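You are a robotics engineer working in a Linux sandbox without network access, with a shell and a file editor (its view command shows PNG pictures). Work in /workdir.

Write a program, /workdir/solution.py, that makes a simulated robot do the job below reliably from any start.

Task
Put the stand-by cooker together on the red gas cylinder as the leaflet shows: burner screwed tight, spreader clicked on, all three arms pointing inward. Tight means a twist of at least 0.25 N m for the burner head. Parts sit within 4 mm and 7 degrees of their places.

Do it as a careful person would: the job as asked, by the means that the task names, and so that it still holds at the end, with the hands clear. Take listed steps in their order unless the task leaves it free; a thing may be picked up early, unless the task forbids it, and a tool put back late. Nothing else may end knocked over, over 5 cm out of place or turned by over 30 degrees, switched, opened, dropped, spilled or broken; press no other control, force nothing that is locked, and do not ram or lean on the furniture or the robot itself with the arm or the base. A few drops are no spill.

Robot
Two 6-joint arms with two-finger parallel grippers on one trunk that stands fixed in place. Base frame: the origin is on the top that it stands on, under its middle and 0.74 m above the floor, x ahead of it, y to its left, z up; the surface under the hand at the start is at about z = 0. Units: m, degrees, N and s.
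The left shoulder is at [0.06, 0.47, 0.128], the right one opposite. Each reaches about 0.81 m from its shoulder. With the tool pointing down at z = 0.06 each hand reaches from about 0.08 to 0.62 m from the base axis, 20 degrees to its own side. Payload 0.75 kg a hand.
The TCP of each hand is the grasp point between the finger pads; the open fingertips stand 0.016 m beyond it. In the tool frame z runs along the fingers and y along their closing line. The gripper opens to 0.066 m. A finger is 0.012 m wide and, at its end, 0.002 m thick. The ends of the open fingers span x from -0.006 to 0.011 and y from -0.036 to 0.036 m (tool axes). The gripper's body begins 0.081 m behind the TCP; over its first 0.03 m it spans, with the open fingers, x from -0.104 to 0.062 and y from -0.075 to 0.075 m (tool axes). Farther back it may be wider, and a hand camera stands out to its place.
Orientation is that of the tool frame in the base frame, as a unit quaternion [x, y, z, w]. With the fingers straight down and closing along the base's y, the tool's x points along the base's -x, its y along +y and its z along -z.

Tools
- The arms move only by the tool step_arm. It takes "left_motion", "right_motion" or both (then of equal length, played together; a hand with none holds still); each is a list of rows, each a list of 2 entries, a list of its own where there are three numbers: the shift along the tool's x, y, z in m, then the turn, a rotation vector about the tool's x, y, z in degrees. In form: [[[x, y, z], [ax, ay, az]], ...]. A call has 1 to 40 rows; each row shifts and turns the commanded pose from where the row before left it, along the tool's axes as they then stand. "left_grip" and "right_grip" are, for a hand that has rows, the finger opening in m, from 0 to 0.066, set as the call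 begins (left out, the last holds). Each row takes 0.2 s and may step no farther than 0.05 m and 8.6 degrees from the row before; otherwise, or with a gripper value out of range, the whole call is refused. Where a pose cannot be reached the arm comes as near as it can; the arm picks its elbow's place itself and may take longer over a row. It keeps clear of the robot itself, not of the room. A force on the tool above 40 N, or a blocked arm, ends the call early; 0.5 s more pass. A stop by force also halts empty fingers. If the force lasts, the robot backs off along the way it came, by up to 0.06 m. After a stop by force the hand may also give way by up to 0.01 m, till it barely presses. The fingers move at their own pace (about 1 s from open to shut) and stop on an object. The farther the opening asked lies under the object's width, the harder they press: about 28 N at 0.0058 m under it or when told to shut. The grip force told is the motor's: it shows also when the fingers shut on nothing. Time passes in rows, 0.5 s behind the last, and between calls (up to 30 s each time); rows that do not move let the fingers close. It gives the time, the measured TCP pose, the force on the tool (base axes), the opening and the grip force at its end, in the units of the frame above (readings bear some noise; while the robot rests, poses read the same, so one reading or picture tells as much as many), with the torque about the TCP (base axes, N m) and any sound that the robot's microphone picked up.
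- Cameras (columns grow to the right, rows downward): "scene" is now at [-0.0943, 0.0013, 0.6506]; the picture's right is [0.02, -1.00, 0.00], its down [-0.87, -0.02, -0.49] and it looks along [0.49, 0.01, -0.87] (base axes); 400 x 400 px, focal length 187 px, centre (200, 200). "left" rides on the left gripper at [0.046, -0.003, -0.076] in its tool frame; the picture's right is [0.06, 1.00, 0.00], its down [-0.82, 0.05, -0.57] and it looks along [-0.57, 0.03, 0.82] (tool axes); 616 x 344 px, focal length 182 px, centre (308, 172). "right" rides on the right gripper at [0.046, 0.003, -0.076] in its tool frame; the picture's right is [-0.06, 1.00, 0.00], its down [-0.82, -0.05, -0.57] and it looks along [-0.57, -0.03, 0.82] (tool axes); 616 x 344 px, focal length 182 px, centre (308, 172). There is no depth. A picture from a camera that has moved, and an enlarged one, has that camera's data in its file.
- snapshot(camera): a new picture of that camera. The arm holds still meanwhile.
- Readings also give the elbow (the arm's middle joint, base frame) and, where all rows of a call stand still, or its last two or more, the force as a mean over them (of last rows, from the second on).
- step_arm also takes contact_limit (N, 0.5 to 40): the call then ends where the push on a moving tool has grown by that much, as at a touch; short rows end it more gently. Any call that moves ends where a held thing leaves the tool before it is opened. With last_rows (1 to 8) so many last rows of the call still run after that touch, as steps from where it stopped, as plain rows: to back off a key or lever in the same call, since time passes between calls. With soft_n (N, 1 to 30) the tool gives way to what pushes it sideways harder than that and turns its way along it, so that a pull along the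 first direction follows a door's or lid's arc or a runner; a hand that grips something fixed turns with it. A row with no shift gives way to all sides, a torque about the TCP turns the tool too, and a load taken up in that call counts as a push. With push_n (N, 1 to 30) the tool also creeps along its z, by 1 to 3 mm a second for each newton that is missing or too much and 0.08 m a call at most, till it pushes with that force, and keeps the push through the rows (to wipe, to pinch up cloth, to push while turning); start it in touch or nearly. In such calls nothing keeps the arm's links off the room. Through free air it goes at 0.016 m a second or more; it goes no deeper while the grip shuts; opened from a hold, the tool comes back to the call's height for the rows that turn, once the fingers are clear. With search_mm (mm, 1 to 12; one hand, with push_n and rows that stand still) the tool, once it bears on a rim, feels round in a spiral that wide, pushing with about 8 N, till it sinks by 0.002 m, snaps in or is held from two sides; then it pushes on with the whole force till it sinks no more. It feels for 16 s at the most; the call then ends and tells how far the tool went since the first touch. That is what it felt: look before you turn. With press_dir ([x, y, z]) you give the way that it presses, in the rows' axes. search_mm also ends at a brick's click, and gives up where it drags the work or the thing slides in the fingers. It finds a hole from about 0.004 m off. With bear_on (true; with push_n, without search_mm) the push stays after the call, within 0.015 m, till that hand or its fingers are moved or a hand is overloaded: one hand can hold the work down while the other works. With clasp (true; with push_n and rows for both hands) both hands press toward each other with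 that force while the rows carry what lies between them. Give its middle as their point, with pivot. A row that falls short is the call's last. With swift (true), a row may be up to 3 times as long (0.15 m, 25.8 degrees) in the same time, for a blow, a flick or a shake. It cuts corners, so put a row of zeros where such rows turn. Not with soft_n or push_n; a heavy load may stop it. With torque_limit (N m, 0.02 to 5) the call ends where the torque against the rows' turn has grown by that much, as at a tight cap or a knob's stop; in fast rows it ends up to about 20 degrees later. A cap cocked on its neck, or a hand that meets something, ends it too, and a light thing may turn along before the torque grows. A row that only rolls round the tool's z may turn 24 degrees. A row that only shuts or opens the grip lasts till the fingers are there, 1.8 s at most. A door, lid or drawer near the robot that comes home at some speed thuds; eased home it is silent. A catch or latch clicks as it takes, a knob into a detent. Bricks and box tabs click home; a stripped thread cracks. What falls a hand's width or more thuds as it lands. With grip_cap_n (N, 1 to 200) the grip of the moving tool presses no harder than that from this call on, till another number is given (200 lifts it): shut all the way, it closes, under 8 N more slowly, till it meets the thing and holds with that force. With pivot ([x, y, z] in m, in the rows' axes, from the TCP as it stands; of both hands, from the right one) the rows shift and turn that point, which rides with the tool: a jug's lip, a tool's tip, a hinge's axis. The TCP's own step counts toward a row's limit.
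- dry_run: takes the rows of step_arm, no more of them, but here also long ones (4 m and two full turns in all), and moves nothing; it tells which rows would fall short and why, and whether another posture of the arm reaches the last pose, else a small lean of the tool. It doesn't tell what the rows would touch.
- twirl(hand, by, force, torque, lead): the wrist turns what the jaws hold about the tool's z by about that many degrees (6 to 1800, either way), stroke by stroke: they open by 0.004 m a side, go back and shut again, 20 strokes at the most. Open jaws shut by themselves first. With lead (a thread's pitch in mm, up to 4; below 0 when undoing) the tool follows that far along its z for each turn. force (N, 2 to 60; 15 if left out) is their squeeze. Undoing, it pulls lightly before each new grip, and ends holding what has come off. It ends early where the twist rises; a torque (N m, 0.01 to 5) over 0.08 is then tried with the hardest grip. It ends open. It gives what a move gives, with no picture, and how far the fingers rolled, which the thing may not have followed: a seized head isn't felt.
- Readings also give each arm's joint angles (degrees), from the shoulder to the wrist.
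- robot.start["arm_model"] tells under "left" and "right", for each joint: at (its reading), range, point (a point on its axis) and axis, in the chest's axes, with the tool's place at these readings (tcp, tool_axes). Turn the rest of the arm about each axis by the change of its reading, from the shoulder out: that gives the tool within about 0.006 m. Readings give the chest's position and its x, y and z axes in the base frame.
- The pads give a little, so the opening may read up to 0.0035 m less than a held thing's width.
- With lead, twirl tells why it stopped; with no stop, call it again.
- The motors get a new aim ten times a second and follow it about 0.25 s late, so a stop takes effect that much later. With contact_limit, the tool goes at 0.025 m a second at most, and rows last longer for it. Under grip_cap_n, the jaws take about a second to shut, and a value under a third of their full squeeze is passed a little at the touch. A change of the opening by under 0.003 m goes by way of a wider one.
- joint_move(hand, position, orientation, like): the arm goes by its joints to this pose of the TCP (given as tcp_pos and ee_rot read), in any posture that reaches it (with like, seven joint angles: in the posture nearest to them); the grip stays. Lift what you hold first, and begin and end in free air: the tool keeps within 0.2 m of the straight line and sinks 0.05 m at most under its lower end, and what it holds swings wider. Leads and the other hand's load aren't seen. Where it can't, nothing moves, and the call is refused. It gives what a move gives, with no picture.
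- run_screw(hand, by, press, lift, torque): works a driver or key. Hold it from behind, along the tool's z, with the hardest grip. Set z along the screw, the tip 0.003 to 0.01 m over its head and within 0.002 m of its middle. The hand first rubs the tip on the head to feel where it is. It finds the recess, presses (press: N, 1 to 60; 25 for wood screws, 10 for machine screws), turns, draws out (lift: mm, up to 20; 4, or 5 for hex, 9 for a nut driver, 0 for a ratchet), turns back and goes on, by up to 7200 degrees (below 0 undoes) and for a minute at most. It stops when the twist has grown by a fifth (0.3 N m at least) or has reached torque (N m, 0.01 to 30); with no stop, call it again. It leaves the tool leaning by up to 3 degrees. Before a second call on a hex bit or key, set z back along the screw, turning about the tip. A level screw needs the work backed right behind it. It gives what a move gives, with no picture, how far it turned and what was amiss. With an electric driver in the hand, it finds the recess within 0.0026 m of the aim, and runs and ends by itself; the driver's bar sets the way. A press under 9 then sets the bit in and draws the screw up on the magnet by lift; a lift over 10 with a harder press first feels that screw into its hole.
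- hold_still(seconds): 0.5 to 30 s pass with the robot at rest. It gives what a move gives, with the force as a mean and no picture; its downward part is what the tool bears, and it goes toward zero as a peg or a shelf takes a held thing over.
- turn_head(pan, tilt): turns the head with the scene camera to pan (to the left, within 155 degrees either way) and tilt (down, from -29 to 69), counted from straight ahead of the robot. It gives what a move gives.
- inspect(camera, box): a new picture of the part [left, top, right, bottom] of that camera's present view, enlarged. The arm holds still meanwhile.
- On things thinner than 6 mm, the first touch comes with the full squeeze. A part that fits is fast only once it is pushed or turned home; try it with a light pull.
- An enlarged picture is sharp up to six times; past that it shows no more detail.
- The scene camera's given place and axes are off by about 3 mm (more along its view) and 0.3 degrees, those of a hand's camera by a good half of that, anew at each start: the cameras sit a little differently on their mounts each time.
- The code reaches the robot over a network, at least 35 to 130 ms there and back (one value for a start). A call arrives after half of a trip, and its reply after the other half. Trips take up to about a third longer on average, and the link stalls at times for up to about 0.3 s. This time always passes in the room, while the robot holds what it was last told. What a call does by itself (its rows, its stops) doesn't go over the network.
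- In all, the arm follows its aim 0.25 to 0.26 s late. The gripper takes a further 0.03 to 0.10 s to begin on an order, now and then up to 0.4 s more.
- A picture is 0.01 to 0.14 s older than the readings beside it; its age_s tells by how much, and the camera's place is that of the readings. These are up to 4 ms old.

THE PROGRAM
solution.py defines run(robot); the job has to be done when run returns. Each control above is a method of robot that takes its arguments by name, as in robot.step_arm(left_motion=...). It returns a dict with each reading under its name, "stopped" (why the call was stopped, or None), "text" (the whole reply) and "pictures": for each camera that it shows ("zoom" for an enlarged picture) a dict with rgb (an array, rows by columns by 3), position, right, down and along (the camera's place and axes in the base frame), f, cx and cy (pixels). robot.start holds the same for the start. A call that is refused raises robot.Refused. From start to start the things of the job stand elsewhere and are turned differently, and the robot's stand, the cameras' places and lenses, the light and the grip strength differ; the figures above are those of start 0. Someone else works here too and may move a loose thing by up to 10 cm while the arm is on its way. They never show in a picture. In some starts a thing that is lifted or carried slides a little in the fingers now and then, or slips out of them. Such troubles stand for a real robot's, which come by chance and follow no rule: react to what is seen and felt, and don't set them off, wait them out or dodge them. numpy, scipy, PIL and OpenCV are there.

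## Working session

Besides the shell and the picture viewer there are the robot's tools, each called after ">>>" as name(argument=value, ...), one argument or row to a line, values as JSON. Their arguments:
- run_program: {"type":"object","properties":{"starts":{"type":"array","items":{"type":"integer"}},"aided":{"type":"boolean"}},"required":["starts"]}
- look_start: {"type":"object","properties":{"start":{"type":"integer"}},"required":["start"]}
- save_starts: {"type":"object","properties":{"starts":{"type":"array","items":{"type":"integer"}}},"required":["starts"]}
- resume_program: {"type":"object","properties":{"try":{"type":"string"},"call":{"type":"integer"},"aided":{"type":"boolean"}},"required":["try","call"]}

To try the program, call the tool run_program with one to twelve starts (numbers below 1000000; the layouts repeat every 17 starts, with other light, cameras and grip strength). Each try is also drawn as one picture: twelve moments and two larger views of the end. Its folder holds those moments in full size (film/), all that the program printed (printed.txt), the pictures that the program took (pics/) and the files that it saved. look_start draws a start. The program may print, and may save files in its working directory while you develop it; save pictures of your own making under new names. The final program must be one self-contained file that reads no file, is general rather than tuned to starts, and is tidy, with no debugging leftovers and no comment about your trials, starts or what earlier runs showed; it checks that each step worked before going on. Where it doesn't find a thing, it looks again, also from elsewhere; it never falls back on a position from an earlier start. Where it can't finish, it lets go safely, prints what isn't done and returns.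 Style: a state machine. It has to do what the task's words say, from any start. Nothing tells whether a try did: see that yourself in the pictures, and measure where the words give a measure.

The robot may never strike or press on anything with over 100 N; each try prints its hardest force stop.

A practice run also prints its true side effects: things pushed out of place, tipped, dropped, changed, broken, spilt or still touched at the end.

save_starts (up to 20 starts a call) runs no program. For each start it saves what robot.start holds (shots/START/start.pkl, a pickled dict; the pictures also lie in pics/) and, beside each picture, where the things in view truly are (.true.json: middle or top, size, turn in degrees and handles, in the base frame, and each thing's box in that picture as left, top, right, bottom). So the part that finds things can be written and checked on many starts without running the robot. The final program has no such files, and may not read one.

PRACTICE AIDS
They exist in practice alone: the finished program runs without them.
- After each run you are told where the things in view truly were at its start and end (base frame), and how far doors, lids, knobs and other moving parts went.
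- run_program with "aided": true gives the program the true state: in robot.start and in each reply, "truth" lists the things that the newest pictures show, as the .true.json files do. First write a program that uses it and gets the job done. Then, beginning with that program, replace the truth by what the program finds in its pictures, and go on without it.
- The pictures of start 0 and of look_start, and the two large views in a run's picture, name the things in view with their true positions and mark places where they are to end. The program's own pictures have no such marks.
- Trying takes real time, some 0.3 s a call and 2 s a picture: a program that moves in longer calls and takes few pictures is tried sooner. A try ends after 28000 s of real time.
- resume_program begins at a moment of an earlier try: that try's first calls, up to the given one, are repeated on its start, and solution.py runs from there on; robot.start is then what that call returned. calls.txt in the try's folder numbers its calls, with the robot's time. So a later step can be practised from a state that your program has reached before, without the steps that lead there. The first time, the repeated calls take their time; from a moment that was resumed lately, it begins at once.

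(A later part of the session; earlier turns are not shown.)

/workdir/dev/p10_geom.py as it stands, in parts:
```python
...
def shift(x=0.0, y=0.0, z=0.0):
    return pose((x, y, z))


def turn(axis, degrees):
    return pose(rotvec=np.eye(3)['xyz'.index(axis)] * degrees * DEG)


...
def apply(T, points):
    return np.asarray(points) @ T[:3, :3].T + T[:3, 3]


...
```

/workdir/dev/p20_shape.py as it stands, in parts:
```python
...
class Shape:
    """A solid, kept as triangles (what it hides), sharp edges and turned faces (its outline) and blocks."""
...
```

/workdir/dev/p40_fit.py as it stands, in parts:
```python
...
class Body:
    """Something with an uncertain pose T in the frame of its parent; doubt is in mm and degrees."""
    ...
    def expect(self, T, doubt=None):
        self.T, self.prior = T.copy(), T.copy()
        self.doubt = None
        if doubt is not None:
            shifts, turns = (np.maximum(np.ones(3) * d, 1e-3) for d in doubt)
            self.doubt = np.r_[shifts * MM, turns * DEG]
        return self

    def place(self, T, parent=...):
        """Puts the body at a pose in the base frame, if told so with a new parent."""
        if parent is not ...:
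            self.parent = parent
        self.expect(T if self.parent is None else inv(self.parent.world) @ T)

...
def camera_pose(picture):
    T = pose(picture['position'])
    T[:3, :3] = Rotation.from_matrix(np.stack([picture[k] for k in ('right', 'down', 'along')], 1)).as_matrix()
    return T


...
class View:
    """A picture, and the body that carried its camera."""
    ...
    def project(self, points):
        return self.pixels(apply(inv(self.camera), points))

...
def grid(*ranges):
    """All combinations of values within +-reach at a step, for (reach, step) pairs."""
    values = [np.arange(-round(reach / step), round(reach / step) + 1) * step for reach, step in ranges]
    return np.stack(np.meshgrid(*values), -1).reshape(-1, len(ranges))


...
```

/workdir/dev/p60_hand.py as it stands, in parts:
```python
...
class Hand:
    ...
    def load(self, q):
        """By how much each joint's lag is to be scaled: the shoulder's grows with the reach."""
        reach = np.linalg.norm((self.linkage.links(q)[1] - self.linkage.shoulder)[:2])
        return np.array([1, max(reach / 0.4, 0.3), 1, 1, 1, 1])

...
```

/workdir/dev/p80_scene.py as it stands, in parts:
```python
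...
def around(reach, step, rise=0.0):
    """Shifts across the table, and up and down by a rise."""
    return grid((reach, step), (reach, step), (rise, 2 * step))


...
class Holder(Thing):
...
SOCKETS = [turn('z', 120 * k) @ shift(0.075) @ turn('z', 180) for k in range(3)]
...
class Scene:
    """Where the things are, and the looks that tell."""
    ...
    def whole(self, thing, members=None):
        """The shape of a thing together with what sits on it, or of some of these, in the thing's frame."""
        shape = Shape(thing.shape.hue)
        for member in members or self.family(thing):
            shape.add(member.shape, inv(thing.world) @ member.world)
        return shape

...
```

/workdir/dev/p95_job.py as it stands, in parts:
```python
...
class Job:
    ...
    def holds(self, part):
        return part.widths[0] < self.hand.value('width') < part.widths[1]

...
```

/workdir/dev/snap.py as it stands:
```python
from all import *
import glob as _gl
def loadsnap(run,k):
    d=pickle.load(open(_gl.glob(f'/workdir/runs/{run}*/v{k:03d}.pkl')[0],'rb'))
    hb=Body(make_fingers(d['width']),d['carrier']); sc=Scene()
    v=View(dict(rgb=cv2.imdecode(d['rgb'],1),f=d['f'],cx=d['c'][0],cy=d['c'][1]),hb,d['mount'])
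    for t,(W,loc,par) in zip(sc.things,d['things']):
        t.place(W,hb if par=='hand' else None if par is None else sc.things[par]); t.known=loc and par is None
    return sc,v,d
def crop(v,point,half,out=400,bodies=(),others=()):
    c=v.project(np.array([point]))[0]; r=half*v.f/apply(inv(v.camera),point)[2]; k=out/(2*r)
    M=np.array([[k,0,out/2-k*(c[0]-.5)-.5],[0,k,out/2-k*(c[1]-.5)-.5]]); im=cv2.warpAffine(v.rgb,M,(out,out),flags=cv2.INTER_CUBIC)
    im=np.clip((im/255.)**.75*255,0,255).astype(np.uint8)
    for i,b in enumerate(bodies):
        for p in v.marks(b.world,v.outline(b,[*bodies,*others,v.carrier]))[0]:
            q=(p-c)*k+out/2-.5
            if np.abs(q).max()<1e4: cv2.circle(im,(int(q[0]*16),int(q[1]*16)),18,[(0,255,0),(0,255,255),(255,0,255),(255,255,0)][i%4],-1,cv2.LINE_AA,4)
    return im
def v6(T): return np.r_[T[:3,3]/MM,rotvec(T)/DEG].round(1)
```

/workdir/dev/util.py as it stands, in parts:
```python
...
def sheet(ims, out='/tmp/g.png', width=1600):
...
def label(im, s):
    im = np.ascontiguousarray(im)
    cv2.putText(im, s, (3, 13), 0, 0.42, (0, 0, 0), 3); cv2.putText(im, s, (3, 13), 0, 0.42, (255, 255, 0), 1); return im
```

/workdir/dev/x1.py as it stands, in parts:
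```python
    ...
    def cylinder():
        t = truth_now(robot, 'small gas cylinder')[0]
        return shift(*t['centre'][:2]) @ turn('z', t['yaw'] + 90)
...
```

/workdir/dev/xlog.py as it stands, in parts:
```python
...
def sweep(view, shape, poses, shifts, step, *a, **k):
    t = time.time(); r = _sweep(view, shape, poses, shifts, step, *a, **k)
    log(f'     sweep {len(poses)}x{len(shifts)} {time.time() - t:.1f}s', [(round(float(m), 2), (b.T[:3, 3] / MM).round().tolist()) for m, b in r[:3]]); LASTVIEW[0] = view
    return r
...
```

>>> run_program(
  starts=[374,375,376,377,378,379,380,381,382,383,384,385],
)

```text
start 374: the program ran to its end; ended at 2218 s after 911 calls; force stops 0; side effects: none; picture: runs/053_start374/film.png
truly, at the start (base frame, m): small gas cylinder middle [0.315, 0.045, 0.089], turned -86.0 degrees; wind shield middle [0.12, 0.14, 0.017], turned 137.0 degrees; pot support arm middle [0.213, -0.154, 0.073], turned -86.0 degrees; pot support arm middle [0.268, -0.151, 0.073], turned -86.0 degrees; pot support arm middle [0.323, -0.147, 0.073], turned -86.0 degrees; burner head middle [0.489, 0.112, 0.032], turned -152.0 degrees; flame spreader middle [0.387, 0.247, 0.014], turned 72.0 degrees; arm holder middle [0.268, -0.155, 0.026], turned -86.0 degrees; fresh quail egg middle [0.3, -0.305, 0.023], turned 139.0 degrees; burner board middle [0.427, 0.225, 0.011], turned -84.0 degrees; fresh quail egg middle [0.25, -0.305, 0.023], turned 127.0 degrees; fresh quail egg middle [0.3, -0.355, 0.023], turned -177.0 degrees; fresh quail egg middle [0.25, -0.355, 0.023], turned 49.0 degrees; pulp egg holder middle [0.275, -0.355, 0.007], turned -90.0 degrees; upper egg tier middle [0.445, -0.345, 0.01], turned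 -90.0 degrees; fresh quail egg middle [0.3, -0.405, 0.023], turned -147.0 degrees
truly, at the end (base frame, m): small gas cylinder middle [0.356, 0.095, 0.089], turned -86.0 degrees; wind shield middle [0.356, 0.095, 0.175], turned 169.0 degrees; pot support arm middle [0.116, -0.111, 0.004], turned -61.0 degrees; pot support arm middle [0.268, -0.15, 0.073], turned -87.0 degrees; pot support arm middle [0.332, 0.046, 0.185], turned -116.0 degrees; burner head middle [0.356, 0.095, 0.192], turned -40.0 degrees; flame spreader middle [0.356, 0.095, 0.223], turned 148.0 degrees; fresh quail egg middle [0.25, -0.405, 0.023], turned 5.0 degrees; fresh quail egg middle [0.25, -0.355, 0.023], turned 49.0 degrees; fresh quail egg middle [0.3, -0.405, 0.023], turned -147.0 degrees; fresh quail egg middle [0.3, -0.355, 0.023], turned -177.0 degrees; fresh quail egg middle [0.25, -0.305, 0.023], turned 127.0 degrees; pulp egg holder middle [0.275, -0.355, 0.007], turned -90.0 degrees; fresh quail egg middle [0.3, -0.305, 0.023], turned 139.0 degrees; egg rack base middle [0.34, -0.56, 0.016], turned -90.0 degrees; napkin middle [0.421, 0.406, 0.017], its own corners [[0.494, 0.496, 0.005], [0.331, 0.504, 0.005], [0.328, 0.309, 0.005], [0.52, 0.309, 0.031]], 43% lying open
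calibrate: the cylinder is not where it was
pick: the burner head is not where it was
mate: the pot support arm would not go in
mate: the cylinder is not where it was
survey: the cylinder is not where it was
survey: the cylinder is not where it was
survey: the cylinder is not where it was
survey: the cylinder is not where it was
survey: the cylinder is not where it was
survey: the cylinder is not where it was
survey: the cylinder is not where it was
survey: the cylinder is not where it was
survey: the cylinder is not where it was
Not done: arm 2 in its socket, arm 3 in its socket, last look at the cooker

start 375: the program ran to its end; ended at 783 s after 403 calls; force stops 0; side effects: none; picture: runs/053_start375/film.png
truly, at the start (base frame, m): small gas cylinder middle [0.351, 0.148, 0.089], turned 178.0 degrees; wind shield middle [0.106, 0.267, 0.017], turned -3.0 degrees; pot support arm middle [0.156, -0.04, 0.073], turned -124.0 degrees; pot support arm middle [0.202, -0.07, 0.073], turned -124.0 degrees; pot support arm middle [0.248, -0.101, 0.073], turned -124.0 degrees; burner head middle [0.1, 0.154, 0.032], turned 76.0 degrees; flame spreader middle [0.334, 0.359, 0.01], turned -150.0 degrees; burner board middle [0.371, 0.301, 0.011], turned -91.0 degrees; stand-by cooker leaflet middle [0.601, 0.213, 0.133], turned -93.0 degrees; egg rack base middle [0.29, -0.46, 0.016], turned -90.0 degrees; napkin middle [0.371, 0.506, 0.017], its own corners [[0.444, 0.596, 0.005], [0.282, 0.603, 0.005], [0.278, 0.408, 0.005], [0.47, 0.409, 0.031]], 43% lying open; fresh quail egg middle [0.25, -0.305, 0.023], turned -147.0 degrees; fresh quail egg middle [0.2, -0.305, 0.023], turned 5.0 degrees; fresh quail egg middle [0.25, -0.255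, 0.023], turned -177.0 degrees; fresh quail egg middle [0.2, -0.255, 0.023], turned 49.0 degrees; boiling rack leaflet middle [0.609, -0.46, 0.133], turned -90.0 degrees
truly, at the end (base frame, m): small gas cylinder middle [0.351, 0.148, 0.089], turned 178.0 degrees; wind shield middle [0.351, 0.147, 0.175], turned -165.0 degrees; pot support arm middle [0.398, 0.174, 0.185], turned 28.0 degrees; pot support arm middle [0.349, 0.093, 0.185], turned -92.0 degrees; pot support arm middle [0.304, 0.176, 0.185], turned 148.0 degrees; burner head middle [0.351, 0.148, 0.192], turned -83.0 degrees; flame spreader middle [0.351, 0.148, 0.223], turned 152.0 degrees; egg rack base middle [0.29, -0.46, 0.016], turned -90.0 degrees; fresh quail egg middle [0.2, -0.305, 0.023], turned 5.0 degrees; fresh quail egg middle [0.25, -0.305, 0.023], turned -147.0 degrees; napkin middle [0.371, 0.506, 0.017], its own corners [[0.444, 0.596, 0.005], [0.281, 0.604, 0.005], [0.278, 0.409, 0.005], [0.47, 0.409, 0.031]], 43% lying open; fresh quail egg middle [0.2, -0.255, 0.023], turned 49.0 degrees; fresh quail egg middle [0.25, -0.255, 0.023], turned -177.0 degrees; pulp egg holder middle [0.225, -0.255, 0.007], turned -90.0 degrees; washing tray middle [0.373, 0.605, 0.02], turned -90.0 degrees; fresh quail egg middle [0.2, -0.205, 0.023], turned 127.0 degrees
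The cooker is put together.

start 376: the program ran to its end; ended at 892 s after 471 calls; force stops 0; side effects: none; picture: runs/053_start376/film.png
truly, at the start (base frame, m): small gas cylinder middle [0.306, 0.08, 0.089], turned -99.0 degrees; wind shield middle [0.072, 0.161, 0.017], turned -173.0 degrees; pot support arm middle [0.298, -0.114, 0.073], turned -105.0 degrees; pot support arm middle [0.351, -0.128, 0.073], turned -105.0 degrees; pot support arm middle [0.404, -0.142, 0.073], turned -105.0 degrees; burner head middle [0.456, 0.311, 0.024], turned -7.0 degrees; flame spreader middle [0.248, 0.279, 0.006], turned 154.0 degrees; arm holder middle [0.35, -0.132, 0.026], turned -105.0 degrees; fresh quail egg middle [0.25, -0.255, 0.023], turned 139.0 degrees; burner board middle [0.397, 0.249, 0.011], turned -90.0 degrees; fresh quail egg middle [0.2, -0.255, 0.023], turned 127.0 degrees; fresh quail egg middle [0.25, -0.305, 0.023], turned -177.0 degrees; upper egg tier middle [0.395, -0.295, 0.01], turned -90.0 degrees; fresh quail egg middle [0.2, -0.305, 0.023], turned 49.0 degrees; pulp egg holder middle [0.225, -0.305, 0.007], turned -90.0 degrees; fresh quail egg middle [0.25, -0.355, 0.023], turned -147.0 degrees
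truly, at the end (base frame, m): small gas cylinder middle [0.306, 0.08, 0.089], turned -99.0 degrees; wind shield middle [0.305, 0.08, 0.175], turned -19.0 degrees; pot support arm middle [0.286, 0.13, 0.185], turned 111.0 degrees; pot support arm middle [0.36, 0.071, 0.185], turned -9.0 degrees; pot support arm middle [0.272, 0.037, 0.185], turned -129.0 degrees; burner head middle [0.306, 0.08, 0.192], turned 111.0 degrees; flame spreader middle [0.306, 0.08, 0.223], turned 124.0 degrees; fresh quail egg middle [0.2, -0.355, 0.023], turned 5.0 degrees; fresh quail egg middle [0.25, -0.355, 0.023], turned -147.0 degrees; egg rack base middle [0.29, -0.51, 0.016], turned -90.0 degrees; fresh quail egg middle [0.2, -0.305, 0.023], turned 49.0 degrees; fresh quail egg middle [0.25, -0.305, 0.023], turned -177.0 degrees; napkin middle [0.371, 0.458, 0.017], its own corners [[0.444, 0.549, 0.005], [0.281, 0.556, 0.005], [0.278, 0.361, 0.005], [0.472, 0.362, 0.031]], 43% lying open; pulp egg holder middle [0.225, -0.305, 0.007], turned -90.0 degrees; fresh quail egg middle [0.2, -0.255, 0.023], turned 127.0 degrees; fresh quail egg middle [0.25, -0.255, 0.023], turned 139.0 degrees
pick: the burner head is not where it was
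The cooker is put together.

start 377: the program ran to its end; ended at 1174 s after 653 calls; force stops 0; side effects: none; picture: runs/053_start377/film.png
truly, at the start (base frame, m): small gas cylinder middle [0.327, 0.007, 0.089], turned -90.0 degrees; wind shield middle [0.226, 0.198, 0.017], turned 177.0 degrees; pot support arm middle [0.224, -0.15, 0.073], turned -101.0 degrees; pot support arm middle [0.278, -0.16, 0.073], turned -101.0 degrees; pot support arm middle [0.332, -0.171, 0.073], turned -101.0 degrees; burner head middle [0.49, 0.219, 0.024], turned -25.0 degrees; flame spreader middle [0.388, 0.166, 0.014], turned -98.0 degrees; arm holder middle [0.277, -0.165, 0.026], turned -101.0 degrees; burner board middle [0.428, 0.16, 0.011], turned -98.0 degrees; fresh quail egg middle [0.25, -0.355, 0.023], turned 127.0 degrees; fresh quail egg middle [0.3, -0.355, 0.023], turned 139.0 degrees; napkin middle [0.421, 0.357, 0.017], its own corners [[0.494, 0.447, 0.005], [0.331, 0.455, 0.005], [0.328, 0.26, 0.005], [0.521, 0.261, 0.032]], 43% lying open; stand-by cooker leaflet middle [0.655, 0.0, 0.133], turned -90.0 degrees; fresh quail egg middle [0.25, -0.405, 0.023], turned 49.0 degrees; fresh quail egg middle [0.3, -0.405, 0.023], turned -177.0 degrees; pulp egg holder middle [0.275, -0.405, 0.007], turned -90.0 degrees
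truly, at the end (base frame, m): small gas cylinder middle [0.393, -0.035, 0.089], turned -95.0 degrees; wind shield middle [0.392, -0.036, 0.174], turned -103.0 degrees; pot support arm middle [0.447, -0.04, 0.185], turned -5.0 degrees; pot support arm middle [0.361, -0.079, 0.185], turned -125.0 degrees; pot support arm middle [0.37, 0.014, 0.185], turned 115.0 degrees; burner head middle [0.393, -0.035, 0.192], turned 153.0 degrees; flame spreader middle [0.393, -0.035, 0.223], turned -159.0 degrees; fresh quail egg middle [0.25, -0.455, 0.023], turned 5.0 degrees; fresh quail egg middle [0.25, -0.405, 0.023], turned 49.0 degrees; fresh quail egg middle [0.3, -0.455, 0.023], turned -147.0 degrees; fresh quail egg middle [0.3, -0.405, 0.023], turned -177.0 degrees; fresh quail egg middle [0.25, -0.355, 0.023], turned 127.0 degrees; fresh quail egg middle [0.3, -0.355, 0.023], turned 139.0 degrees; pulp egg holder middle [0.275, -0.405, 0.007], turned -90.0 degrees; egg rack base middle [0.34, -0.61, 0.016], turned -90.0 degrees; washing tray middle [0.423, 0.459, 0.02], turned -90.0 degrees
calibrate: the cylinder is not where it was
pick: the burner head is not where it was
pick: the burner head is not where it was
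The cooker is put together.

start 378: the program ran to its end; ended at 1040 s after 508 calls; force stops 0; side effects: none; picture: runs/053_start378/film.png
truly, at the start (base frame, m): small gas cylinder middle [0.224, -0.033, 0.089], turned -82.0 degrees; wind shield middle [0.142, 0.211, 0.017], turned 163.0 degrees; pot support arm middle [0.323, -0.196, 0.073], turned -106.0 degrees; pot support arm middle [0.376, -0.212, 0.073], turned -106.0 degrees; pot support arm middle [0.429, -0.227, 0.073], turned -106.0 degrees; burner head middle [0.412, -0.105, 0.032], turned 8.0 degrees; flame spreader middle [0.357, 0.192, 0.014], turned -94.0 degrees; arm holder middle [0.374, -0.216, 0.026], turned -106.0 degrees; fresh quail egg middle [0.25, -0.355, 0.023], turned 139.0 degrees; burner board middle [0.396, 0.172, 0.011], turned -75.0 degrees; fresh quail egg middle [0.2, -0.355, 0.023], turned 127.0 degrees; fresh quail egg middle [0.25, -0.405, 0.023], turned -177.0 degrees; fresh quail egg middle [0.2, -0.405, 0.023], turned 49.0 degrees; upper egg tier middle [0.395, -0.395, 0.01], turned -90.0 degrees; pulp egg holder middle [0.225, -0.405, 0.007], turned -90.0 degrees; fresh quail egg middle [0.25, -0.455, 0.023], turned -147.0 degrees
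truly, at the end (base frame, m): small gas cylinder middle [0.219, -0.029, 0.089], turned -87.0 degrees; wind shield middle [0.22, -0.029, 0.175], turned -115.0 degrees; pot support arm middle [0.194, -0.077, 0.185], turned -117.0 degrees; pot support arm middle [0.274, -0.027, 0.185], turned 3.0 degrees; pot support arm middle [0.19, 0.016, 0.185], turned 123.0 degrees; burner head middle [0.219, -0.029, 0.192], turned 22.0 degrees; flame spreader middle [0.219, -0.029, 0.223], turned -29.0 degrees; fresh quail egg middle [0.2, -0.455, 0.023], turned 5.0 degrees; fresh quail egg middle [0.25, -0.455, 0.023], turned -147.0 degrees; fresh quail egg middle [0.2, -0.405, 0.023], turned 49.0 degrees; fresh quail egg middle [0.25, -0.405, 0.023], turned -177.0 degrees; fresh quail egg middle [0.2, -0.355, 0.023], turned 127.0 degrees; fresh quail egg middle [0.25, -0.355, 0.023], turned 139.0 degrees; pulp egg holder middle [0.225, -0.405, 0.007], turned -90.0 degrees; egg rack base middle [0.29, -0.61, 0.016], turned -90.0 degrees; washing tray middle [0.373, 0.455, 0.02], turned -90.0 degrees
pick: the wind shield is not where it was
lift: the pot support arm slid in the fingers
lay: the pot support arm has to be taken anew
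pick: the pot support arm lies otherwise than planned for
The cooker is put together.

start 379: the program ran to its end; ended at 784 s after 380 calls; force stops 0; side effects: none; picture: runs/053_start379/film.png
truly, at the start (base frame, m): small gas cylinder middle [0.304, 0.06, 0.089], turned -89.0 degrees; wind shield middle [0.108, 0.168, 0.017], turned 161.0 degrees; pot support arm middle [0.307, -0.088, 0.073], turned -90.0 degrees; pot support arm middle [0.362, -0.088, 0.073], turned -90.0 degrees; pot support arm middle [0.417, -0.088, 0.073], turned -90.0 degrees; burner head middle [0.485, 0.215, 0.04], turned 89.0 degrees; flame spreader middle [0.456, 0.318, 0.006], turned -88.0 degrees; arm holder middle [0.362, -0.092, 0.026], turned -90.0 degrees; burner board middle [0.452, 0.246, 0.011], turned -92.0 degrees; fresh quail egg middle [0.3, -0.255, 0.023], turned 139.0 degrees; fresh quail egg middle [0.25, -0.255, 0.023], turned 127.0 degrees; napkin middle [0.421, 0.456, 0.017], its own corners [[0.494, 0.546, 0.005], [0.331, 0.554, 0.005], [0.328, 0.359, 0.005], [0.52, 0.359, 0.031]], 43% lying open; fresh quail egg middle [0.3, -0.305, 0.023], turned -177.0 degrees; fresh quail egg middle [0.25, -0.305, 0.023], turned 49.0 degrees; pulp egg holder middle [0.275, -0.305, 0.007], turned -90.0 degrees; stand-by cooker leaflet middle [0.656, 0.119, 0.133], turned -88.0 degrees
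truly, at the end (base frame, m): small gas cylinder middle [0.304, 0.06, 0.089], turned -89.0 degrees; wind shield middle [0.304, 0.059, 0.175], turned -108.0 degrees; pot support arm middle [0.276, 0.106, 0.185], turned 121.0 degrees; pot support arm middle [0.358, 0.06, 0.185], turned 1.0 degrees; pot support arm middle [0.277, 0.012, 0.185], turned -119.0 degrees; burner head middle [0.304, 0.06, 0.192], turned 67.0 degrees; flame spreader middle [0.304, 0.06, 0.223], turned -98.0 degrees; fresh quail egg middle [0.25, -0.355, 0.023], turned 5.0 degrees; fresh quail egg middle [0.3, -0.355, 0.023], turned -147.0 degrees; fresh quail egg middle [0.25, -0.305, 0.023], turned 49.0 degrees; egg rack base middle [0.34, -0.51, 0.016], turned -90.0 degrees; fresh quail egg middle [0.3, -0.305, 0.023], turned -177.0 degrees; pulp egg holder middle [0.275, -0.305, 0.007], turned -90.0 degrees; fresh quail egg middle [0.25, -0.255, 0.023], turned 127.0 degrees; fresh quail egg middle [0.3, -0.255, 0.023], turned 139.0 degrees; napkin middle [0.421, 0.456, 0.017], its own corners [[0.494, 0.546, 0.005], [0.331, 0.554, 0.005], [0.328, 0.359, 0.005], [0.52, 0.359, 0.031]], 43% lying open
pick: the burner head is not where it was
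The cooker is put together.

start 380: the program ran to its end; ended at 885 s after 437 calls; force stops 0; side effects: none; picture: runs/053_start380/film.png
truly, at the start (base frame, m): small gas cylinder middle [0.292, -0.039, 0.089], turned -86.0 degrees; wind shield middle [0.154, 0.159, 0.017], turned 157.0 degrees; pot support arm middle [0.307, -0.205, 0.073], turned -92.0 degrees; pot support arm middle [0.362, -0.208, 0.073], turned -92.0 degrees; pot support arm middle [0.417, -0.21, 0.073], turned -92.0 degrees; burner head middle [0.444, -0.009, 0.032], turned 33.0 degrees; flame spreader middle [0.361, 0.142, 0.014], turned -13.0 degrees; arm holder middle [0.362, -0.212, 0.026], turned -92.0 degrees; burner board middle [0.369, 0.157, 0.011], turned -91.0 degrees; fresh quail egg middle [0.25, -0.355, 0.023], turned 139.0 degrees; fresh quail egg middle [0.2, -0.355, 0.023], turned 127.0 degrees; fresh quail egg middle [0.25, -0.405, 0.023], turned -177.0 degrees; fresh quail egg middle [0.2, -0.405, 0.023], turned 49.0 degrees; pulp egg holder middle [0.225, -0.405, 0.007], turned -90.0 degrees; fresh quail egg middle [0.25, -0.455, 0.023], turned -147.0 degrees; upper egg tier middle [0.395, -0.395, 0.01], turned -90.0 degrees
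truly, at the end (base frame, m): small gas cylinder middle [0.26, -0.08, 0.089], turned -83.0 degrees; wind shield middle [0.26, -0.08, 0.175], turned -137.0 degrees; pot support arm middle [0.238, -0.13, 0.185], turned -113.0 degrees; pot support arm middle [0.314, -0.074, 0.185], turned 7.0 degrees; pot support arm middle [0.228, -0.037, 0.185], turned 127.0 degrees; burner head middle [0.26, -0.08, 0.192], turned -54.0 degrees; flame spreader middle [0.26, -0.08, 0.223], turned -65.0 degrees; fresh quail egg middle [0.2, -0.455, 0.023], turned 5.0 degrees; fresh quail egg middle [0.25, -0.455, 0.023], turned -147.0 degrees; fresh quail egg middle [0.2, -0.405, 0.023], turned 49.0 degrees; fresh quail egg middle [0.25, -0.405, 0.023], turned -177.0 degrees; fresh quail egg middle [0.2, -0.355, 0.023], turned 127.0 degrees; fresh quail egg middle [0.25, -0.355, 0.023], turned 139.0 degrees; pulp egg holder middle [0.225, -0.405, 0.007], turned -90.0 degrees; egg rack base middle [0.29, -0.61, 0.016], turned -90.0 degrees; washing tray middle [0.373, 0.455, 0.02], turned -90.0 degrees
calibrate: the cylinder is not where it was
pick: the burner head is not where it was
The cooker is put together.

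start 381: the program ran to its end; ended at 861 s after 453 calls; force stops 0; side effects: none; picture: runs/053_start381/film.png
truly, at the start (base frame, m): small gas cylinder middle [0.266, 0.075, 0.089], turned -81.0 degrees; wind shield middle [0.229, 0.256, 0.017], turned -91.0 degrees; pot support arm middle [0.23, -0.12, 0.073], turned -74.0 degrees; pot support arm middle [0.283, -0.106, 0.073], turned -74.0 degrees; pot support arm middle [0.336, -0.091, 0.073], turned -74.0 degrees; burner head middle [0.437, 0.112, 0.032], turned 77.0 degrees; flame spreader middle [0.343, 0.281, 0.014], turned 170.0 degrees; arm holder middle [0.284, -0.11, 0.026], turned -74.0 degrees; burner board middle [0.404, 0.288, 0.011], turned -95.0 degrees; fresh quail egg middle [0.25, -0.255, 0.023], turned 139.0 degrees; fresh quail egg middle [0.2, -0.255, 0.023], turned 127.0 degrees; fresh quail egg middle [0.25, -0.305, 0.023], turned -177.0 degrees; fresh quail egg middle [0.2, -0.305, 0.023], turned 49.0 degrees; stand-by cooker leaflet middle [0.602, 0.03, 0.133], turned -92.0 degrees; pulp egg holder middle [0.225, -0.305, 0.007], turned -90.0 degrees; upper egg tier middle [0.395, -0.295, 0.01], turned -90.0 degrees
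truly, at the end (base frame, m): small gas cylinder middle [0.266, 0.075, 0.089], turned -81.0 degrees; wind shield middle [0.265, 0.075, 0.175], turned -42.0 degrees; pot support arm middle [0.319, 0.083, 0.185], turned 9.0 degrees; pot support arm middle [0.246, 0.025, 0.185], turned -111.0 degrees; pot support arm middle [0.232, 0.118, 0.185], turned 129.0 degrees; burner head middle [0.266, 0.075, 0.192], turned 33.0 degrees; flame spreader middle [0.266, 0.075, 0.223], turned -136.0 degrees; fresh quail egg middle [0.2, -0.355, 0.023], turned 5.0 degrees; fresh quail egg middle [0.25, -0.355, 0.023], turned -147.0 degrees; egg rack base middle [0.29, -0.51, 0.016], turned -90.0 degrees; fresh quail egg middle [0.2, -0.305, 0.023], turned 49.0 degrees; fresh quail egg middle [0.25, -0.305, 0.023], turned -177.0 degrees; napkin middle [0.371, 0.456, 0.017], its own corners [[0.444, 0.546, 0.005], [0.282, 0.553, 0.005], [0.278, 0.358, 0.005], [0.47, 0.359, 0.031]], 43% lying open; pulp egg holder middle [0.225, -0.305, 0.007], turned -90.0 degrees; fresh quail egg middle [0.2, -0.255, 0.023], turned 127.0 degrees; fresh quail egg middle [0.25, -0.255, 0.023], turned 139.0 degrees
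The cooker is put together.

start 382: the program ran to its end; ended at 796 s after 416 calls; force stops 0; side effects: none; picture: runs/053_start382/film.png
truly, at the start (base frame, m): small gas cylinder middle [0.299, -0.016, 0.089], turned -81.0 degrees; wind shield middle [0.199, 0.175, 0.017], turned -67.0 degrees; pot support arm middle [0.291, -0.186, 0.073], turned -106.0 degrees; pot support arm middle [0.343, -0.201, 0.073], turned -106.0 degrees; pot support arm middle [0.396, -0.217, 0.073], turned -106.0 degrees; burner head middle [0.48, 0.029, 0.032], turned 50.0 degrees; flame spreader middle [0.435, 0.16, 0.014], turned -23.0 degrees; arm holder middle [0.342, -0.205, 0.026], turned -106.0 degrees; fresh quail egg middle [0.3, -0.355, 0.023], turned 139.0 degrees; fresh quail egg middle [0.25, -0.355, 0.023], turned 127.0 degrees; fresh quail egg middle [0.3, -0.405, 0.023], turned -177.0 degrees; fresh quail egg middle [0.25, -0.405, 0.023], turned 49.0 degrees; pulp egg holder middle [0.275, -0.405, 0.007], turned -90.0 degrees; fresh quail egg middle [0.3, -0.455, 0.023], turned -147.0 degrees; upper egg tier middle [0.445, -0.395, 0.01], turned -90.0 degrees; fresh quail egg middle [0.25, -0.455, 0.023], turned 5.0 degrees
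truly, at the end (base frame, m): small gas cylinder middle [0.299, -0.016, 0.089], turned -81.0 degrees; wind shield middle [0.3, -0.016, 0.175], turned -154.0 degrees; pot support arm middle [0.353, -0.008, 0.185], turned 9.0 degrees; pot support arm middle [0.28, -0.067, 0.185], turned -111.0 degrees; pot support arm middle [0.265, 0.026, 0.185], turned 129.0 degrees; burner head middle [0.299, -0.016, 0.192], turned -10.0 degrees; flame spreader middle [0.299, -0.016, 0.223], turned -85.0 degrees; fresh quail egg middle [0.25, -0.455, 0.023], turned 5.0 degrees; fresh quail egg middle [0.25, -0.405, 0.023], turned 49.0 degrees; fresh quail egg middle [0.3, -0.455, 0.023], turned -147.0 degrees; fresh quail egg middle [0.3, -0.405, 0.023], turned -177.0 degrees; fresh quail egg middle [0.25, -0.355, 0.023], turned 127.0 degrees; fresh quail egg middle [0.3, -0.355, 0.023], turned 139.0 degrees; pulp egg holder middle [0.275, -0.405, 0.007], turned -90.0 degrees; egg rack base middle [0.34, -0.61, 0.016], turned -90.0 degrees; washing tray middle [0.423, 0.455, 0.02], turned -90.0 degrees
The cooker is put together.

start 383: the program ran to its end; ended at 843 s after 425 calls; force stops 0; side effects: none; picture: runs/053_start383/film.png
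truly, at the start (base frame, m): small gas cylinder middle [0.304, 0.026, 0.089], turned -98.0 degrees; wind shield middle [0.185, 0.26, 0.017], turned 3.0 degrees; pot support arm middle [0.343, -0.166, 0.073], turned -99.0 degrees; pot support arm middle [0.398, -0.175, 0.073], turned -99.0 degrees; pot support arm middle [0.452, -0.183, 0.073], turned -99.0 degrees; burner head middle [0.542, 0.218, 0.032], turned -15.0 degrees; flame spreader middle [0.355, 0.2, 0.014], turned 137.0 degrees; arm holder middle [0.397, -0.179, 0.026], turned -99.0 degrees; fresh quail egg middle [0.25, -0.305, 0.023], turned 127.0 degrees; fresh quail egg middle [0.3, -0.305, 0.023], turned 139.0 degrees; burner board middle [0.404, 0.226, 0.011], turned -97.0 degrees; fresh quail egg middle [0.25, -0.355, 0.023], turned 49.0 degrees; fresh quail egg middle [0.3, -0.355, 0.023], turned -177.0 degrees; pulp egg holder middle [0.275, -0.355, 0.007], turned -90.0 degrees; fresh quail egg middle [0.25, -0.405, 0.023], turned 5.0 degrees; fresh quail egg middle [0.3, -0.405, 0.023], turned -147.0 degrees
truly, at the end (base frame, m): small gas cylinder middle [0.306, 0.027, 0.089], turned -102.0 degrees; wind shield middle [0.306, 0.027, 0.175], turned -106.0 degrees; pot support arm middle [0.359, 0.015, 0.185], turned -12.0 degrees; pot support arm middle [0.27, -0.013, 0.185], turned -132.0 degrees; pot support arm middle [0.29, 0.079, 0.185], turned 108.0 degrees; burner head middle [0.306, 0.027, 0.192], turned -112.0 degrees; flame spreader middle [0.306, 0.027, 0.223], turned -146.0 degrees; fresh quail egg middle [0.25, -0.405, 0.023], turned 5.0 degrees; fresh quail egg middle [0.3, -0.405, 0.023], turned -147.0 degrees; fresh quail egg middle [0.25, -0.355, 0.023], turned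 49.0 degrees; fresh quail egg middle [0.3, -0.355, 0.023], turned -177.0 degrees; fresh quail egg middle [0.25, -0.305, 0.023], turned 127.0 degrees; pulp egg holder middle [0.275, -0.355, 0.007], turned -90.0 degrees; fresh quail egg middle [0.3, -0.305, 0.023], turned 139.0 degrees; egg rack base middle [0.34, -0.56, 0.016], turned -90.0 degrees; napkin middle [0.421, 0.406, 0.017], its own corners [[0.494, 0.496, 0.005], [0.331, 0.504, 0.005], [0.328, 0.309, 0.005], [0.52, 0.309, 0.031]], 43% lying open
The cooker is put together.

start 384: the program ran to its end; ended at 2621 s after 1411 calls; force stops 0; side effects: none; picture: runs/053_start384/film.png
truly, at the start (base frame, m): small gas cylinder middle [0.315, 0.174, 0.089], turned -98.0 degrees; wind shield middle [0.223, 0.402, 0.017], turned -100.0 degrees; pot support arm middle [0.287, -0.024, 0.073], turned -81.0 degrees; pot support arm middle [0.341, -0.015, 0.073], turned -81.0 degrees; pot support arm middle [0.395, -0.006, 0.073], turned -81.0 degrees; burner head middle [0.475, 0.12, 0.032], turned -13.0 degrees; flame spreader middle [0.473, 0.206, 0.006], turned 104.0 degrees; arm holder middle [0.342, -0.019, 0.026], turned -81.0 degrees; fresh quail egg middle [0.3, -0.155, 0.023], turned 139.0 degrees; fresh quail egg middle [0.25, -0.155, 0.023], turned 127.0 degrees; fresh quail egg middle [0.3, -0.205, 0.023], turned -177.0 degrees; fresh quail egg middle [0.25, -0.205, 0.023], turned 49.0 degrees; pulp egg holder middle [0.275, -0.205, 0.007], turned -90.0 degrees; fresh quail egg middle [0.3, -0.255, 0.023], turned -147.0 degrees; fresh quail egg middle [0.25, -0.255, 0.023], turned 5.0 degrees; upper egg tier middle [0.445, -0.195, 0.01], turned -90.0 degrees
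truly, at the end (base frame, m): small gas cylinder middle [0.314, 0.174, 0.089], turned -98.0 degrees; wind shield middle [0.315, 0.174, 0.175], turned 167.0 degrees; pot support arm middle [0.368, 0.166, 0.185], turned -8.0 degrees; pot support arm middle [0.295, 0.224, 0.185], turned 112.0 degrees; pot support arm middle [0.28, 0.131, 0.185], turned -128.0 degrees; burner head middle [0.314, 0.174, 0.192], turned 6.0 degrees; flame spreader middle [0.314, 0.174, 0.223], turned 156.0 degrees; egg rack base middle [0.34, -0.41, 0.016], turned -90.0 degrees; fresh quail egg middle [0.25, -0.256, 0.023], turned -137.0 degrees; fresh quail egg middle [0.3, -0.257, 0.023], turned 134.0 degrees; napkin middle [0.421, 0.556, 0.017], its own corners [[0.494, 0.646, 0.005], [0.331, 0.654, 0.005], [0.328, 0.459, 0.005], [0.52, 0.459, 0.031]], 43% lying open; fresh quail egg middle [0.25, -0.206, 0.023], turned -8.0 degrees; fresh quail egg middle [0.301, -0.207, 0.023], turned 107.0 degrees; burner board middle [0.43, 0.352, 0.011], turned -90.0 degrees; pulp egg holder middle [0.276, -0.206, 0.007], turned -90.0 degrees; fresh quail egg middle [0.251, -0.156, 0.023], turned 73.0 degrees
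lift: the holder came up with the arm
lift: the holder came up with the arm
lift: the right hand was stopped: stopped in row 8 (right hand): the held thing left the tool; the commanded pose is now the measured one
lift: the holder came up with the arm
lift: the holder came up with the arm
lift: the pot support arm slid in the fingers
lift: the holder came up with the arm
lift: the holder came up with the arm
lift: the pot support arm slid in the fingers
mate: the cylinder is not where it was
lower: the cylinder is not where it was
mate: the pot support arm would not go in
lower: the pot support arm has gone down beside its place
carry: the right hand was stopped: stopped in row 4 (right hand): the held thing left the tool; the commanded pose is now the measured one
choose: no hand can take the pot support arm where it lies
lay: the pot support arm has to be taken anew
lay: the pot support arm has to be taken anew
The cooker is put together.

start 385: the program ran to its end; ended at 968 s after 507 calls; force stops 0; side effects: none; picture: runs/053_start385/film.png
truly, at the start (base frame, m): small gas cylinder middle [0.299, 0.106, 0.089], turned -89.0 degrees; wind shield middle [0.187, 0.292, 0.017], turned -147.0 degrees; pot support arm middle [0.255, -0.118, 0.073], turned -92.0 degrees; pot support arm middle [0.31, -0.12, 0.073], turned -92.0 degrees; pot support arm middle [0.365, -0.121, 0.073], turned -92.0 degrees; burner head middle [0.451, -0.051, 0.032], turned 121.0 degrees; flame spreader middle [0.448, 0.128, 0.006], turned -14.0 degrees; arm holder middle [0.31, -0.124, 0.026], turned -92.0 degrees; fresh quail egg middle [0.3, -0.255, 0.023], turned 139.0 degrees; fresh quail egg middle [0.25, -0.255, 0.023], turned 127.0 degrees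; fresh quail egg middle [0.3, -0.305, 0.023], turned -177.0 degrees; fresh quail egg middle [0.25, -0.305, 0.023], turned 49.0 degrees; burner board middle [0.43, 0.252, 0.011], turned -90.0 degrees; pulp egg holder middle [0.275, -0.305, 0.007], turned -90.0 degrees; fresh quail egg middle [0.3, -0.355, 0.023], turned -147.0 degrees; upper egg tier middle [0.445, -0.295, 0.01], turned -90.0 degrees
truly, at the end (base frame, m): small gas cylinder middle [0.298, 0.106, 0.089], turned -89.0 degrees; wind shield middle [0.299, 0.105, 0.175], turned -113.0 degrees; pot support arm middle [0.353, 0.107, 0.185], turned 1.0 degrees; pot support arm middle [0.272, 0.059, 0.185], turned -119.0 degrees; pot support arm middle [0.27, 0.152, 0.185], turned 121.0 degrees; burner head middle [0.298, 0.106, 0.192], turned 54.0 degrees; flame spreader middle [0.298, 0.106, 0.223], turned -24.0 degrees; fresh quail egg middle [0.25, -0.355, 0.023], turned 5.0 degrees; fresh quail egg middle [0.3, -0.355, 0.023], turned -147.0 degrees; fresh quail egg middle [0.25, -0.305, 0.023], turned 49.0 degrees; egg rack base middle [0.34, -0.51, 0.016], turned -90.0 degrees; fresh quail egg middle [0.3, -0.305, 0.023], turned -177.0 degrees; pulp egg holder middle [0.275, -0.305, 0.007], turned -90.0 degrees; fresh quail egg middle [0.25, -0.255, 0.023], turned 127.0 degrees; fresh quail egg middle [0.3, -0.255, 0.023], turned 139.0 degrees; napkin middle [0.421, 0.456, 0.017], its own corners [[0.494, 0.546, 0.005], [0.332, 0.553, 0.005], [0.328, 0.358, 0.005], [0.52, 0.359, 0.031]], 43% lying open
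pick: the burner head is not where it was
The cooker is put together.
```

```bash
cd /workdir; cmp solution.py dev/old/clean_r053.py && echo "solution.py is the build that ran"; ls runs/053_start374/pics/*.png | wc -l; ls runs/053_start374/pics/*_scene.png | tr '\n' ' ' | sed 's#runs/053_start374/pics/##g'; echo; grep -n turn_head runs/053_start374/calls.txt | cut -d: -f2 | tr '\n' ';'
```

```text
solution.py is the build that ran
532
000_scene.png 007_scene.png 034_scene.png 117_scene.png 654_scene.png 675_scene.png 684_scene.png 696_scene.png 706_scene.png 717_scene.png 728_scene.png 739_scene.png 749_scene.png 760_scene.png 769_scene.png 778_scene.png 790_scene.png 799_scene.png 809_scene.png 820_scene.png 829_scene.png 839_scene.png 850_scene.png 859_scene.png 868_scene.png 880_scene.png 890_scene.png 899_scene.png 911_scene.png 921_scene.png 931_scene.png 944_scene.png 
5 9.9 s turn_head;26 58.4 s turn_head;96 229.0 s turn_head;606 1031.9 s turn_head;627 1067.4 s turn_head;636 1103.4 s turn_head;648 1151.4 s turn_head;658 1188.9 s turn_head;669 1229.7 s turn_head;680 1269.0 s turn_head;691 1312.4 s turn_head;701 1349.6 s turn_head;712 1396.2 s turn_head;721 1430.1 s turn_head;730 1468.5 s turn_head;742 1518.9 s turn_head;751 1553.5 s turn_head;761 1590.9 s turn_head;772 1638.8 s turn_head;781 1675.5 s turn_head;791 1716.7 s turn_head;802 1763.8 s turn_head;811 1803.2 s turn_head;820 1841.0 s turn_head;832 1892.6 s turn_head;842 1933.8 s turn_head;851 1971.3 s turn_head;863 2022.7 s turn_head;873 2064.9 s turn_head;883 2105.3 s turn_head;896 2154.8 s turn_head;
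```

View /workdir/runs/053_start374/film.png

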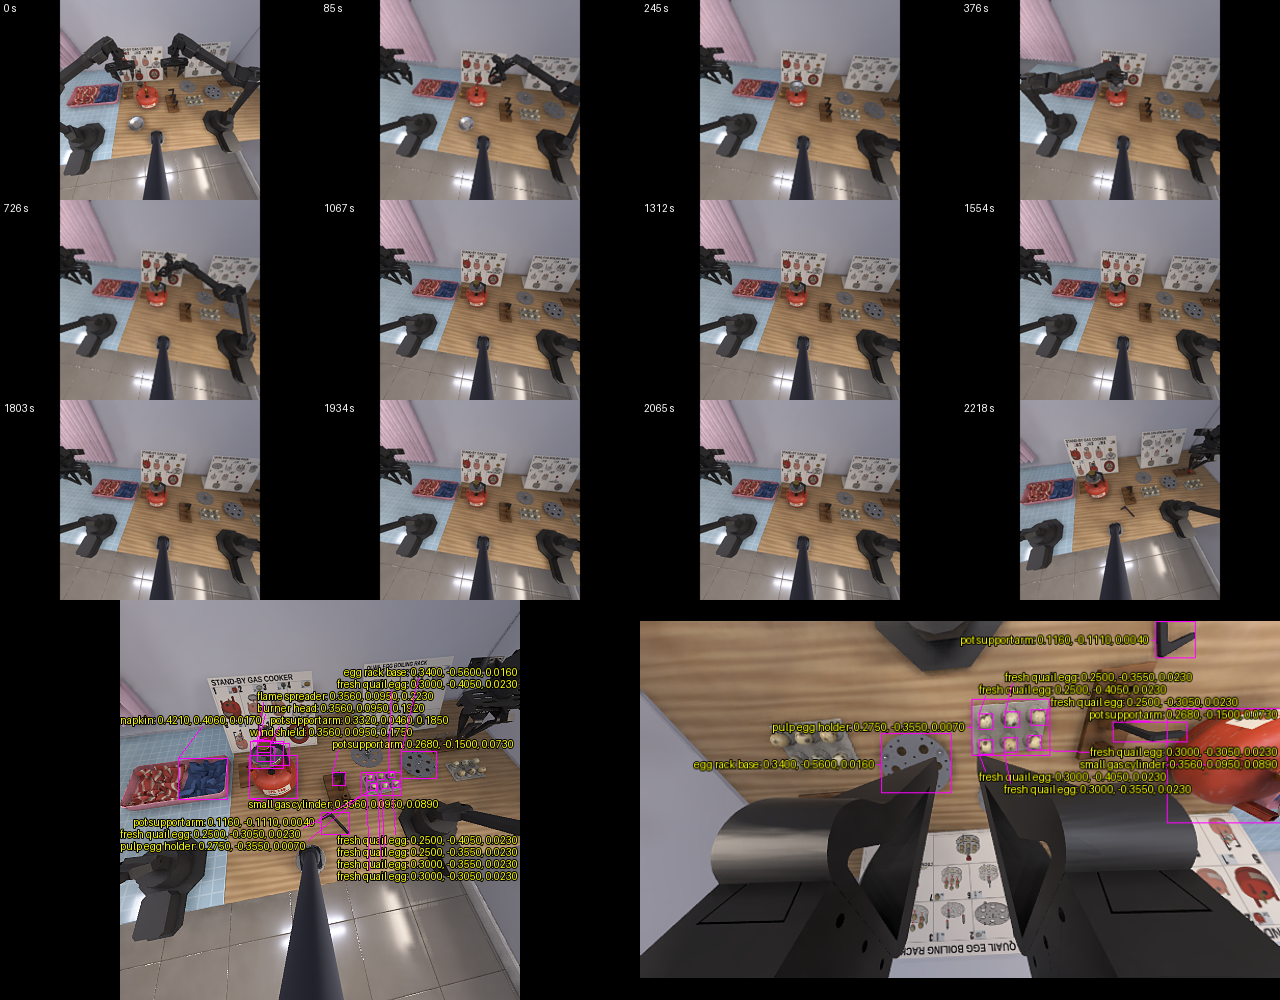

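View /workdir/runs/053_start384/film.png

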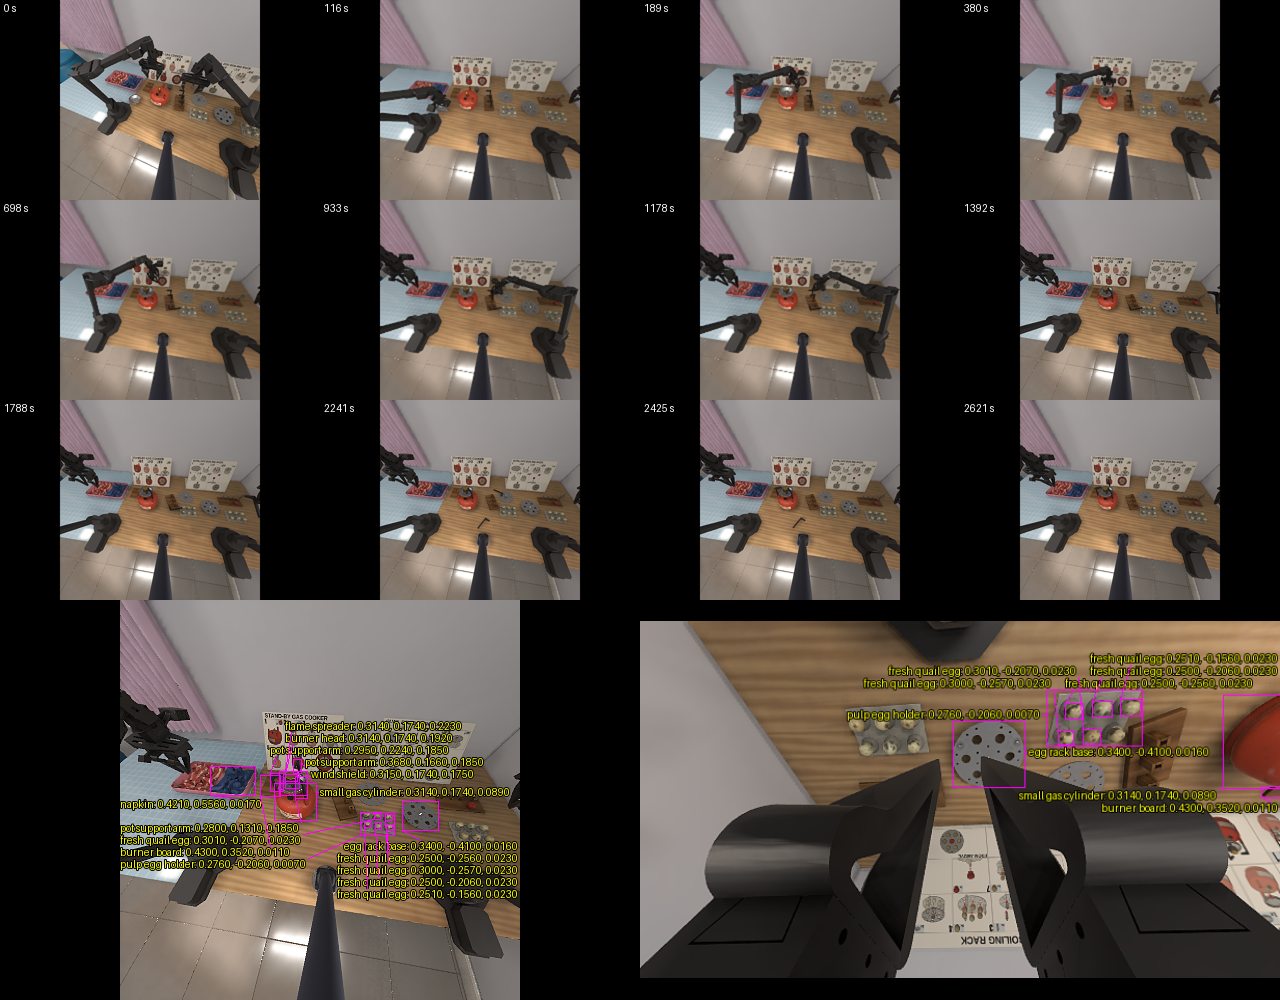

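```bash
cd /workdir/dev; cat > t_374.py <<'E'
from snap import *
import json,glob,time
P='/workdir/runs/053_start374/pics/'
sc=Scene(); sc.cylinder.place(shift(.356,.095)@turn('z',4),None); sc.cylinder.known=True
for p in (sc.shield,sc.head,sc.spreader):
    p.parent=sc.cylinder; p.expect(shift(z=p.seat),p.play)
a=sc.arms[0]; a.parent=sc.cylinder; a.expect(SOCKETS[2]@shift(z=a.seat),a.play)
cyl=sc.cylinder; B=Body(Shape(),np.eye(4)); ims=[]
fs=[f for f in sorted(glob.glob(P+'*_zoom.json')) if 654<int(f.split('/')[-1][:3])<696]
for f in fs:
    p=load(f[:-5]); v=View(p,B,camera_pose(p))
    if p['position'][2]<.5 or not v.holds(v.project(apply(cyl.T,[[0,0,0],[0,0,.22]])),0).all(): continue
    out=[]
    for shape in (sc.whole(cyl),cyl.shape):
        r=sweep(v,shape,[cyl.T],around(.01,.0025),.0025,((4,4,4),cyl.sway),[B],3,level=True)
        out.append(round(float(r[0][0]),2))
    print(f[-13:-5],'f',round(p['f']),'whole, bare',out,flush=True)
    if len(ims)<6: ims.append(label(crop(v,apply(cyl.T,[0,0,.12]),.17,400,[Body(sc.whole(cyl),r[0][1].T)]),f[-13:-10]))
sheet(ims,'/tmp/g.png',1230)
E
cat > t_384.py <<'E'
from snap import *
import glob
P='/workdir/runs/053_start384/pics/'
B=Body(Shape(),np.eye(4)); h=Holder(); n=0
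for f in sorted(glob.glob(P+'*_zoom.json'),key=lambda f:-int(f.split('/')[-1].split('_')[0]))[:6]:
    p=load(f[:-5]); v=View(p,B,camera_pose(p))
    if p['position'][2]<.5 or not v.holds(v.project(np.array([[.34,-.1,0],[.34,-.02,0]])),0).all(): continue
    r=sweep(v,h.shape,h.rests,grid((.1,.005),(.1,.005),(0,1))+[.34,-.06,0],.005,((4,4,0),h.sway),[B],6,level=True)
    print(f.split('/')[-1],[(round(float(l),2),v6(b.T).tolist()) for l,b in r[:2]])
E
(timeout 100 python3 t_384.py > /tmp/384.txt 2>&1 &) ; timeout 100 python3 t_374.py; cat /tmp/384.txt
```

```text
655_zoom f 434 whole, bare [0.61, 0.46]
656_zoom f 434 whole, bare [0.59, 0.46]
658_zoom f 952 whole, bare [0.6, 0.43]
676_zoom f 434 whole, bare [0.6, 0.45]
677_zoom f 434 whole, bare [0.59, 0.45]
679_zoom f 965 whole, bare [0.6, 0.49]
680_zoom f 965 whole, bare [0.6, 0.49]
685_zoom f 416 whole, bare [0.59, 0.46]
686_zoom f 337 whole, bare [0.56, 0.49]
687_zoom f 561 whole, bare [0.59, 0.4]
688_zoom f 979 whole, bare [0.6, 0.49]
689_zoom f 952 whole, bare [0.6, 0.49]
690_zoom f 979 whole, bare [0.6, 0.48]
691_zoom f 939 whole, bare [0.6, 0.48]
692_zoom f 927 whole, bare [0.6, 0.48]
1467_zoom.json [(0.67, [361.2, -60.6, 0.0, 0.0, -0.2, 111.1]), (0.39, [376.1, -54.4, 0.0, -0.1, -0.1, 111.4])]
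```

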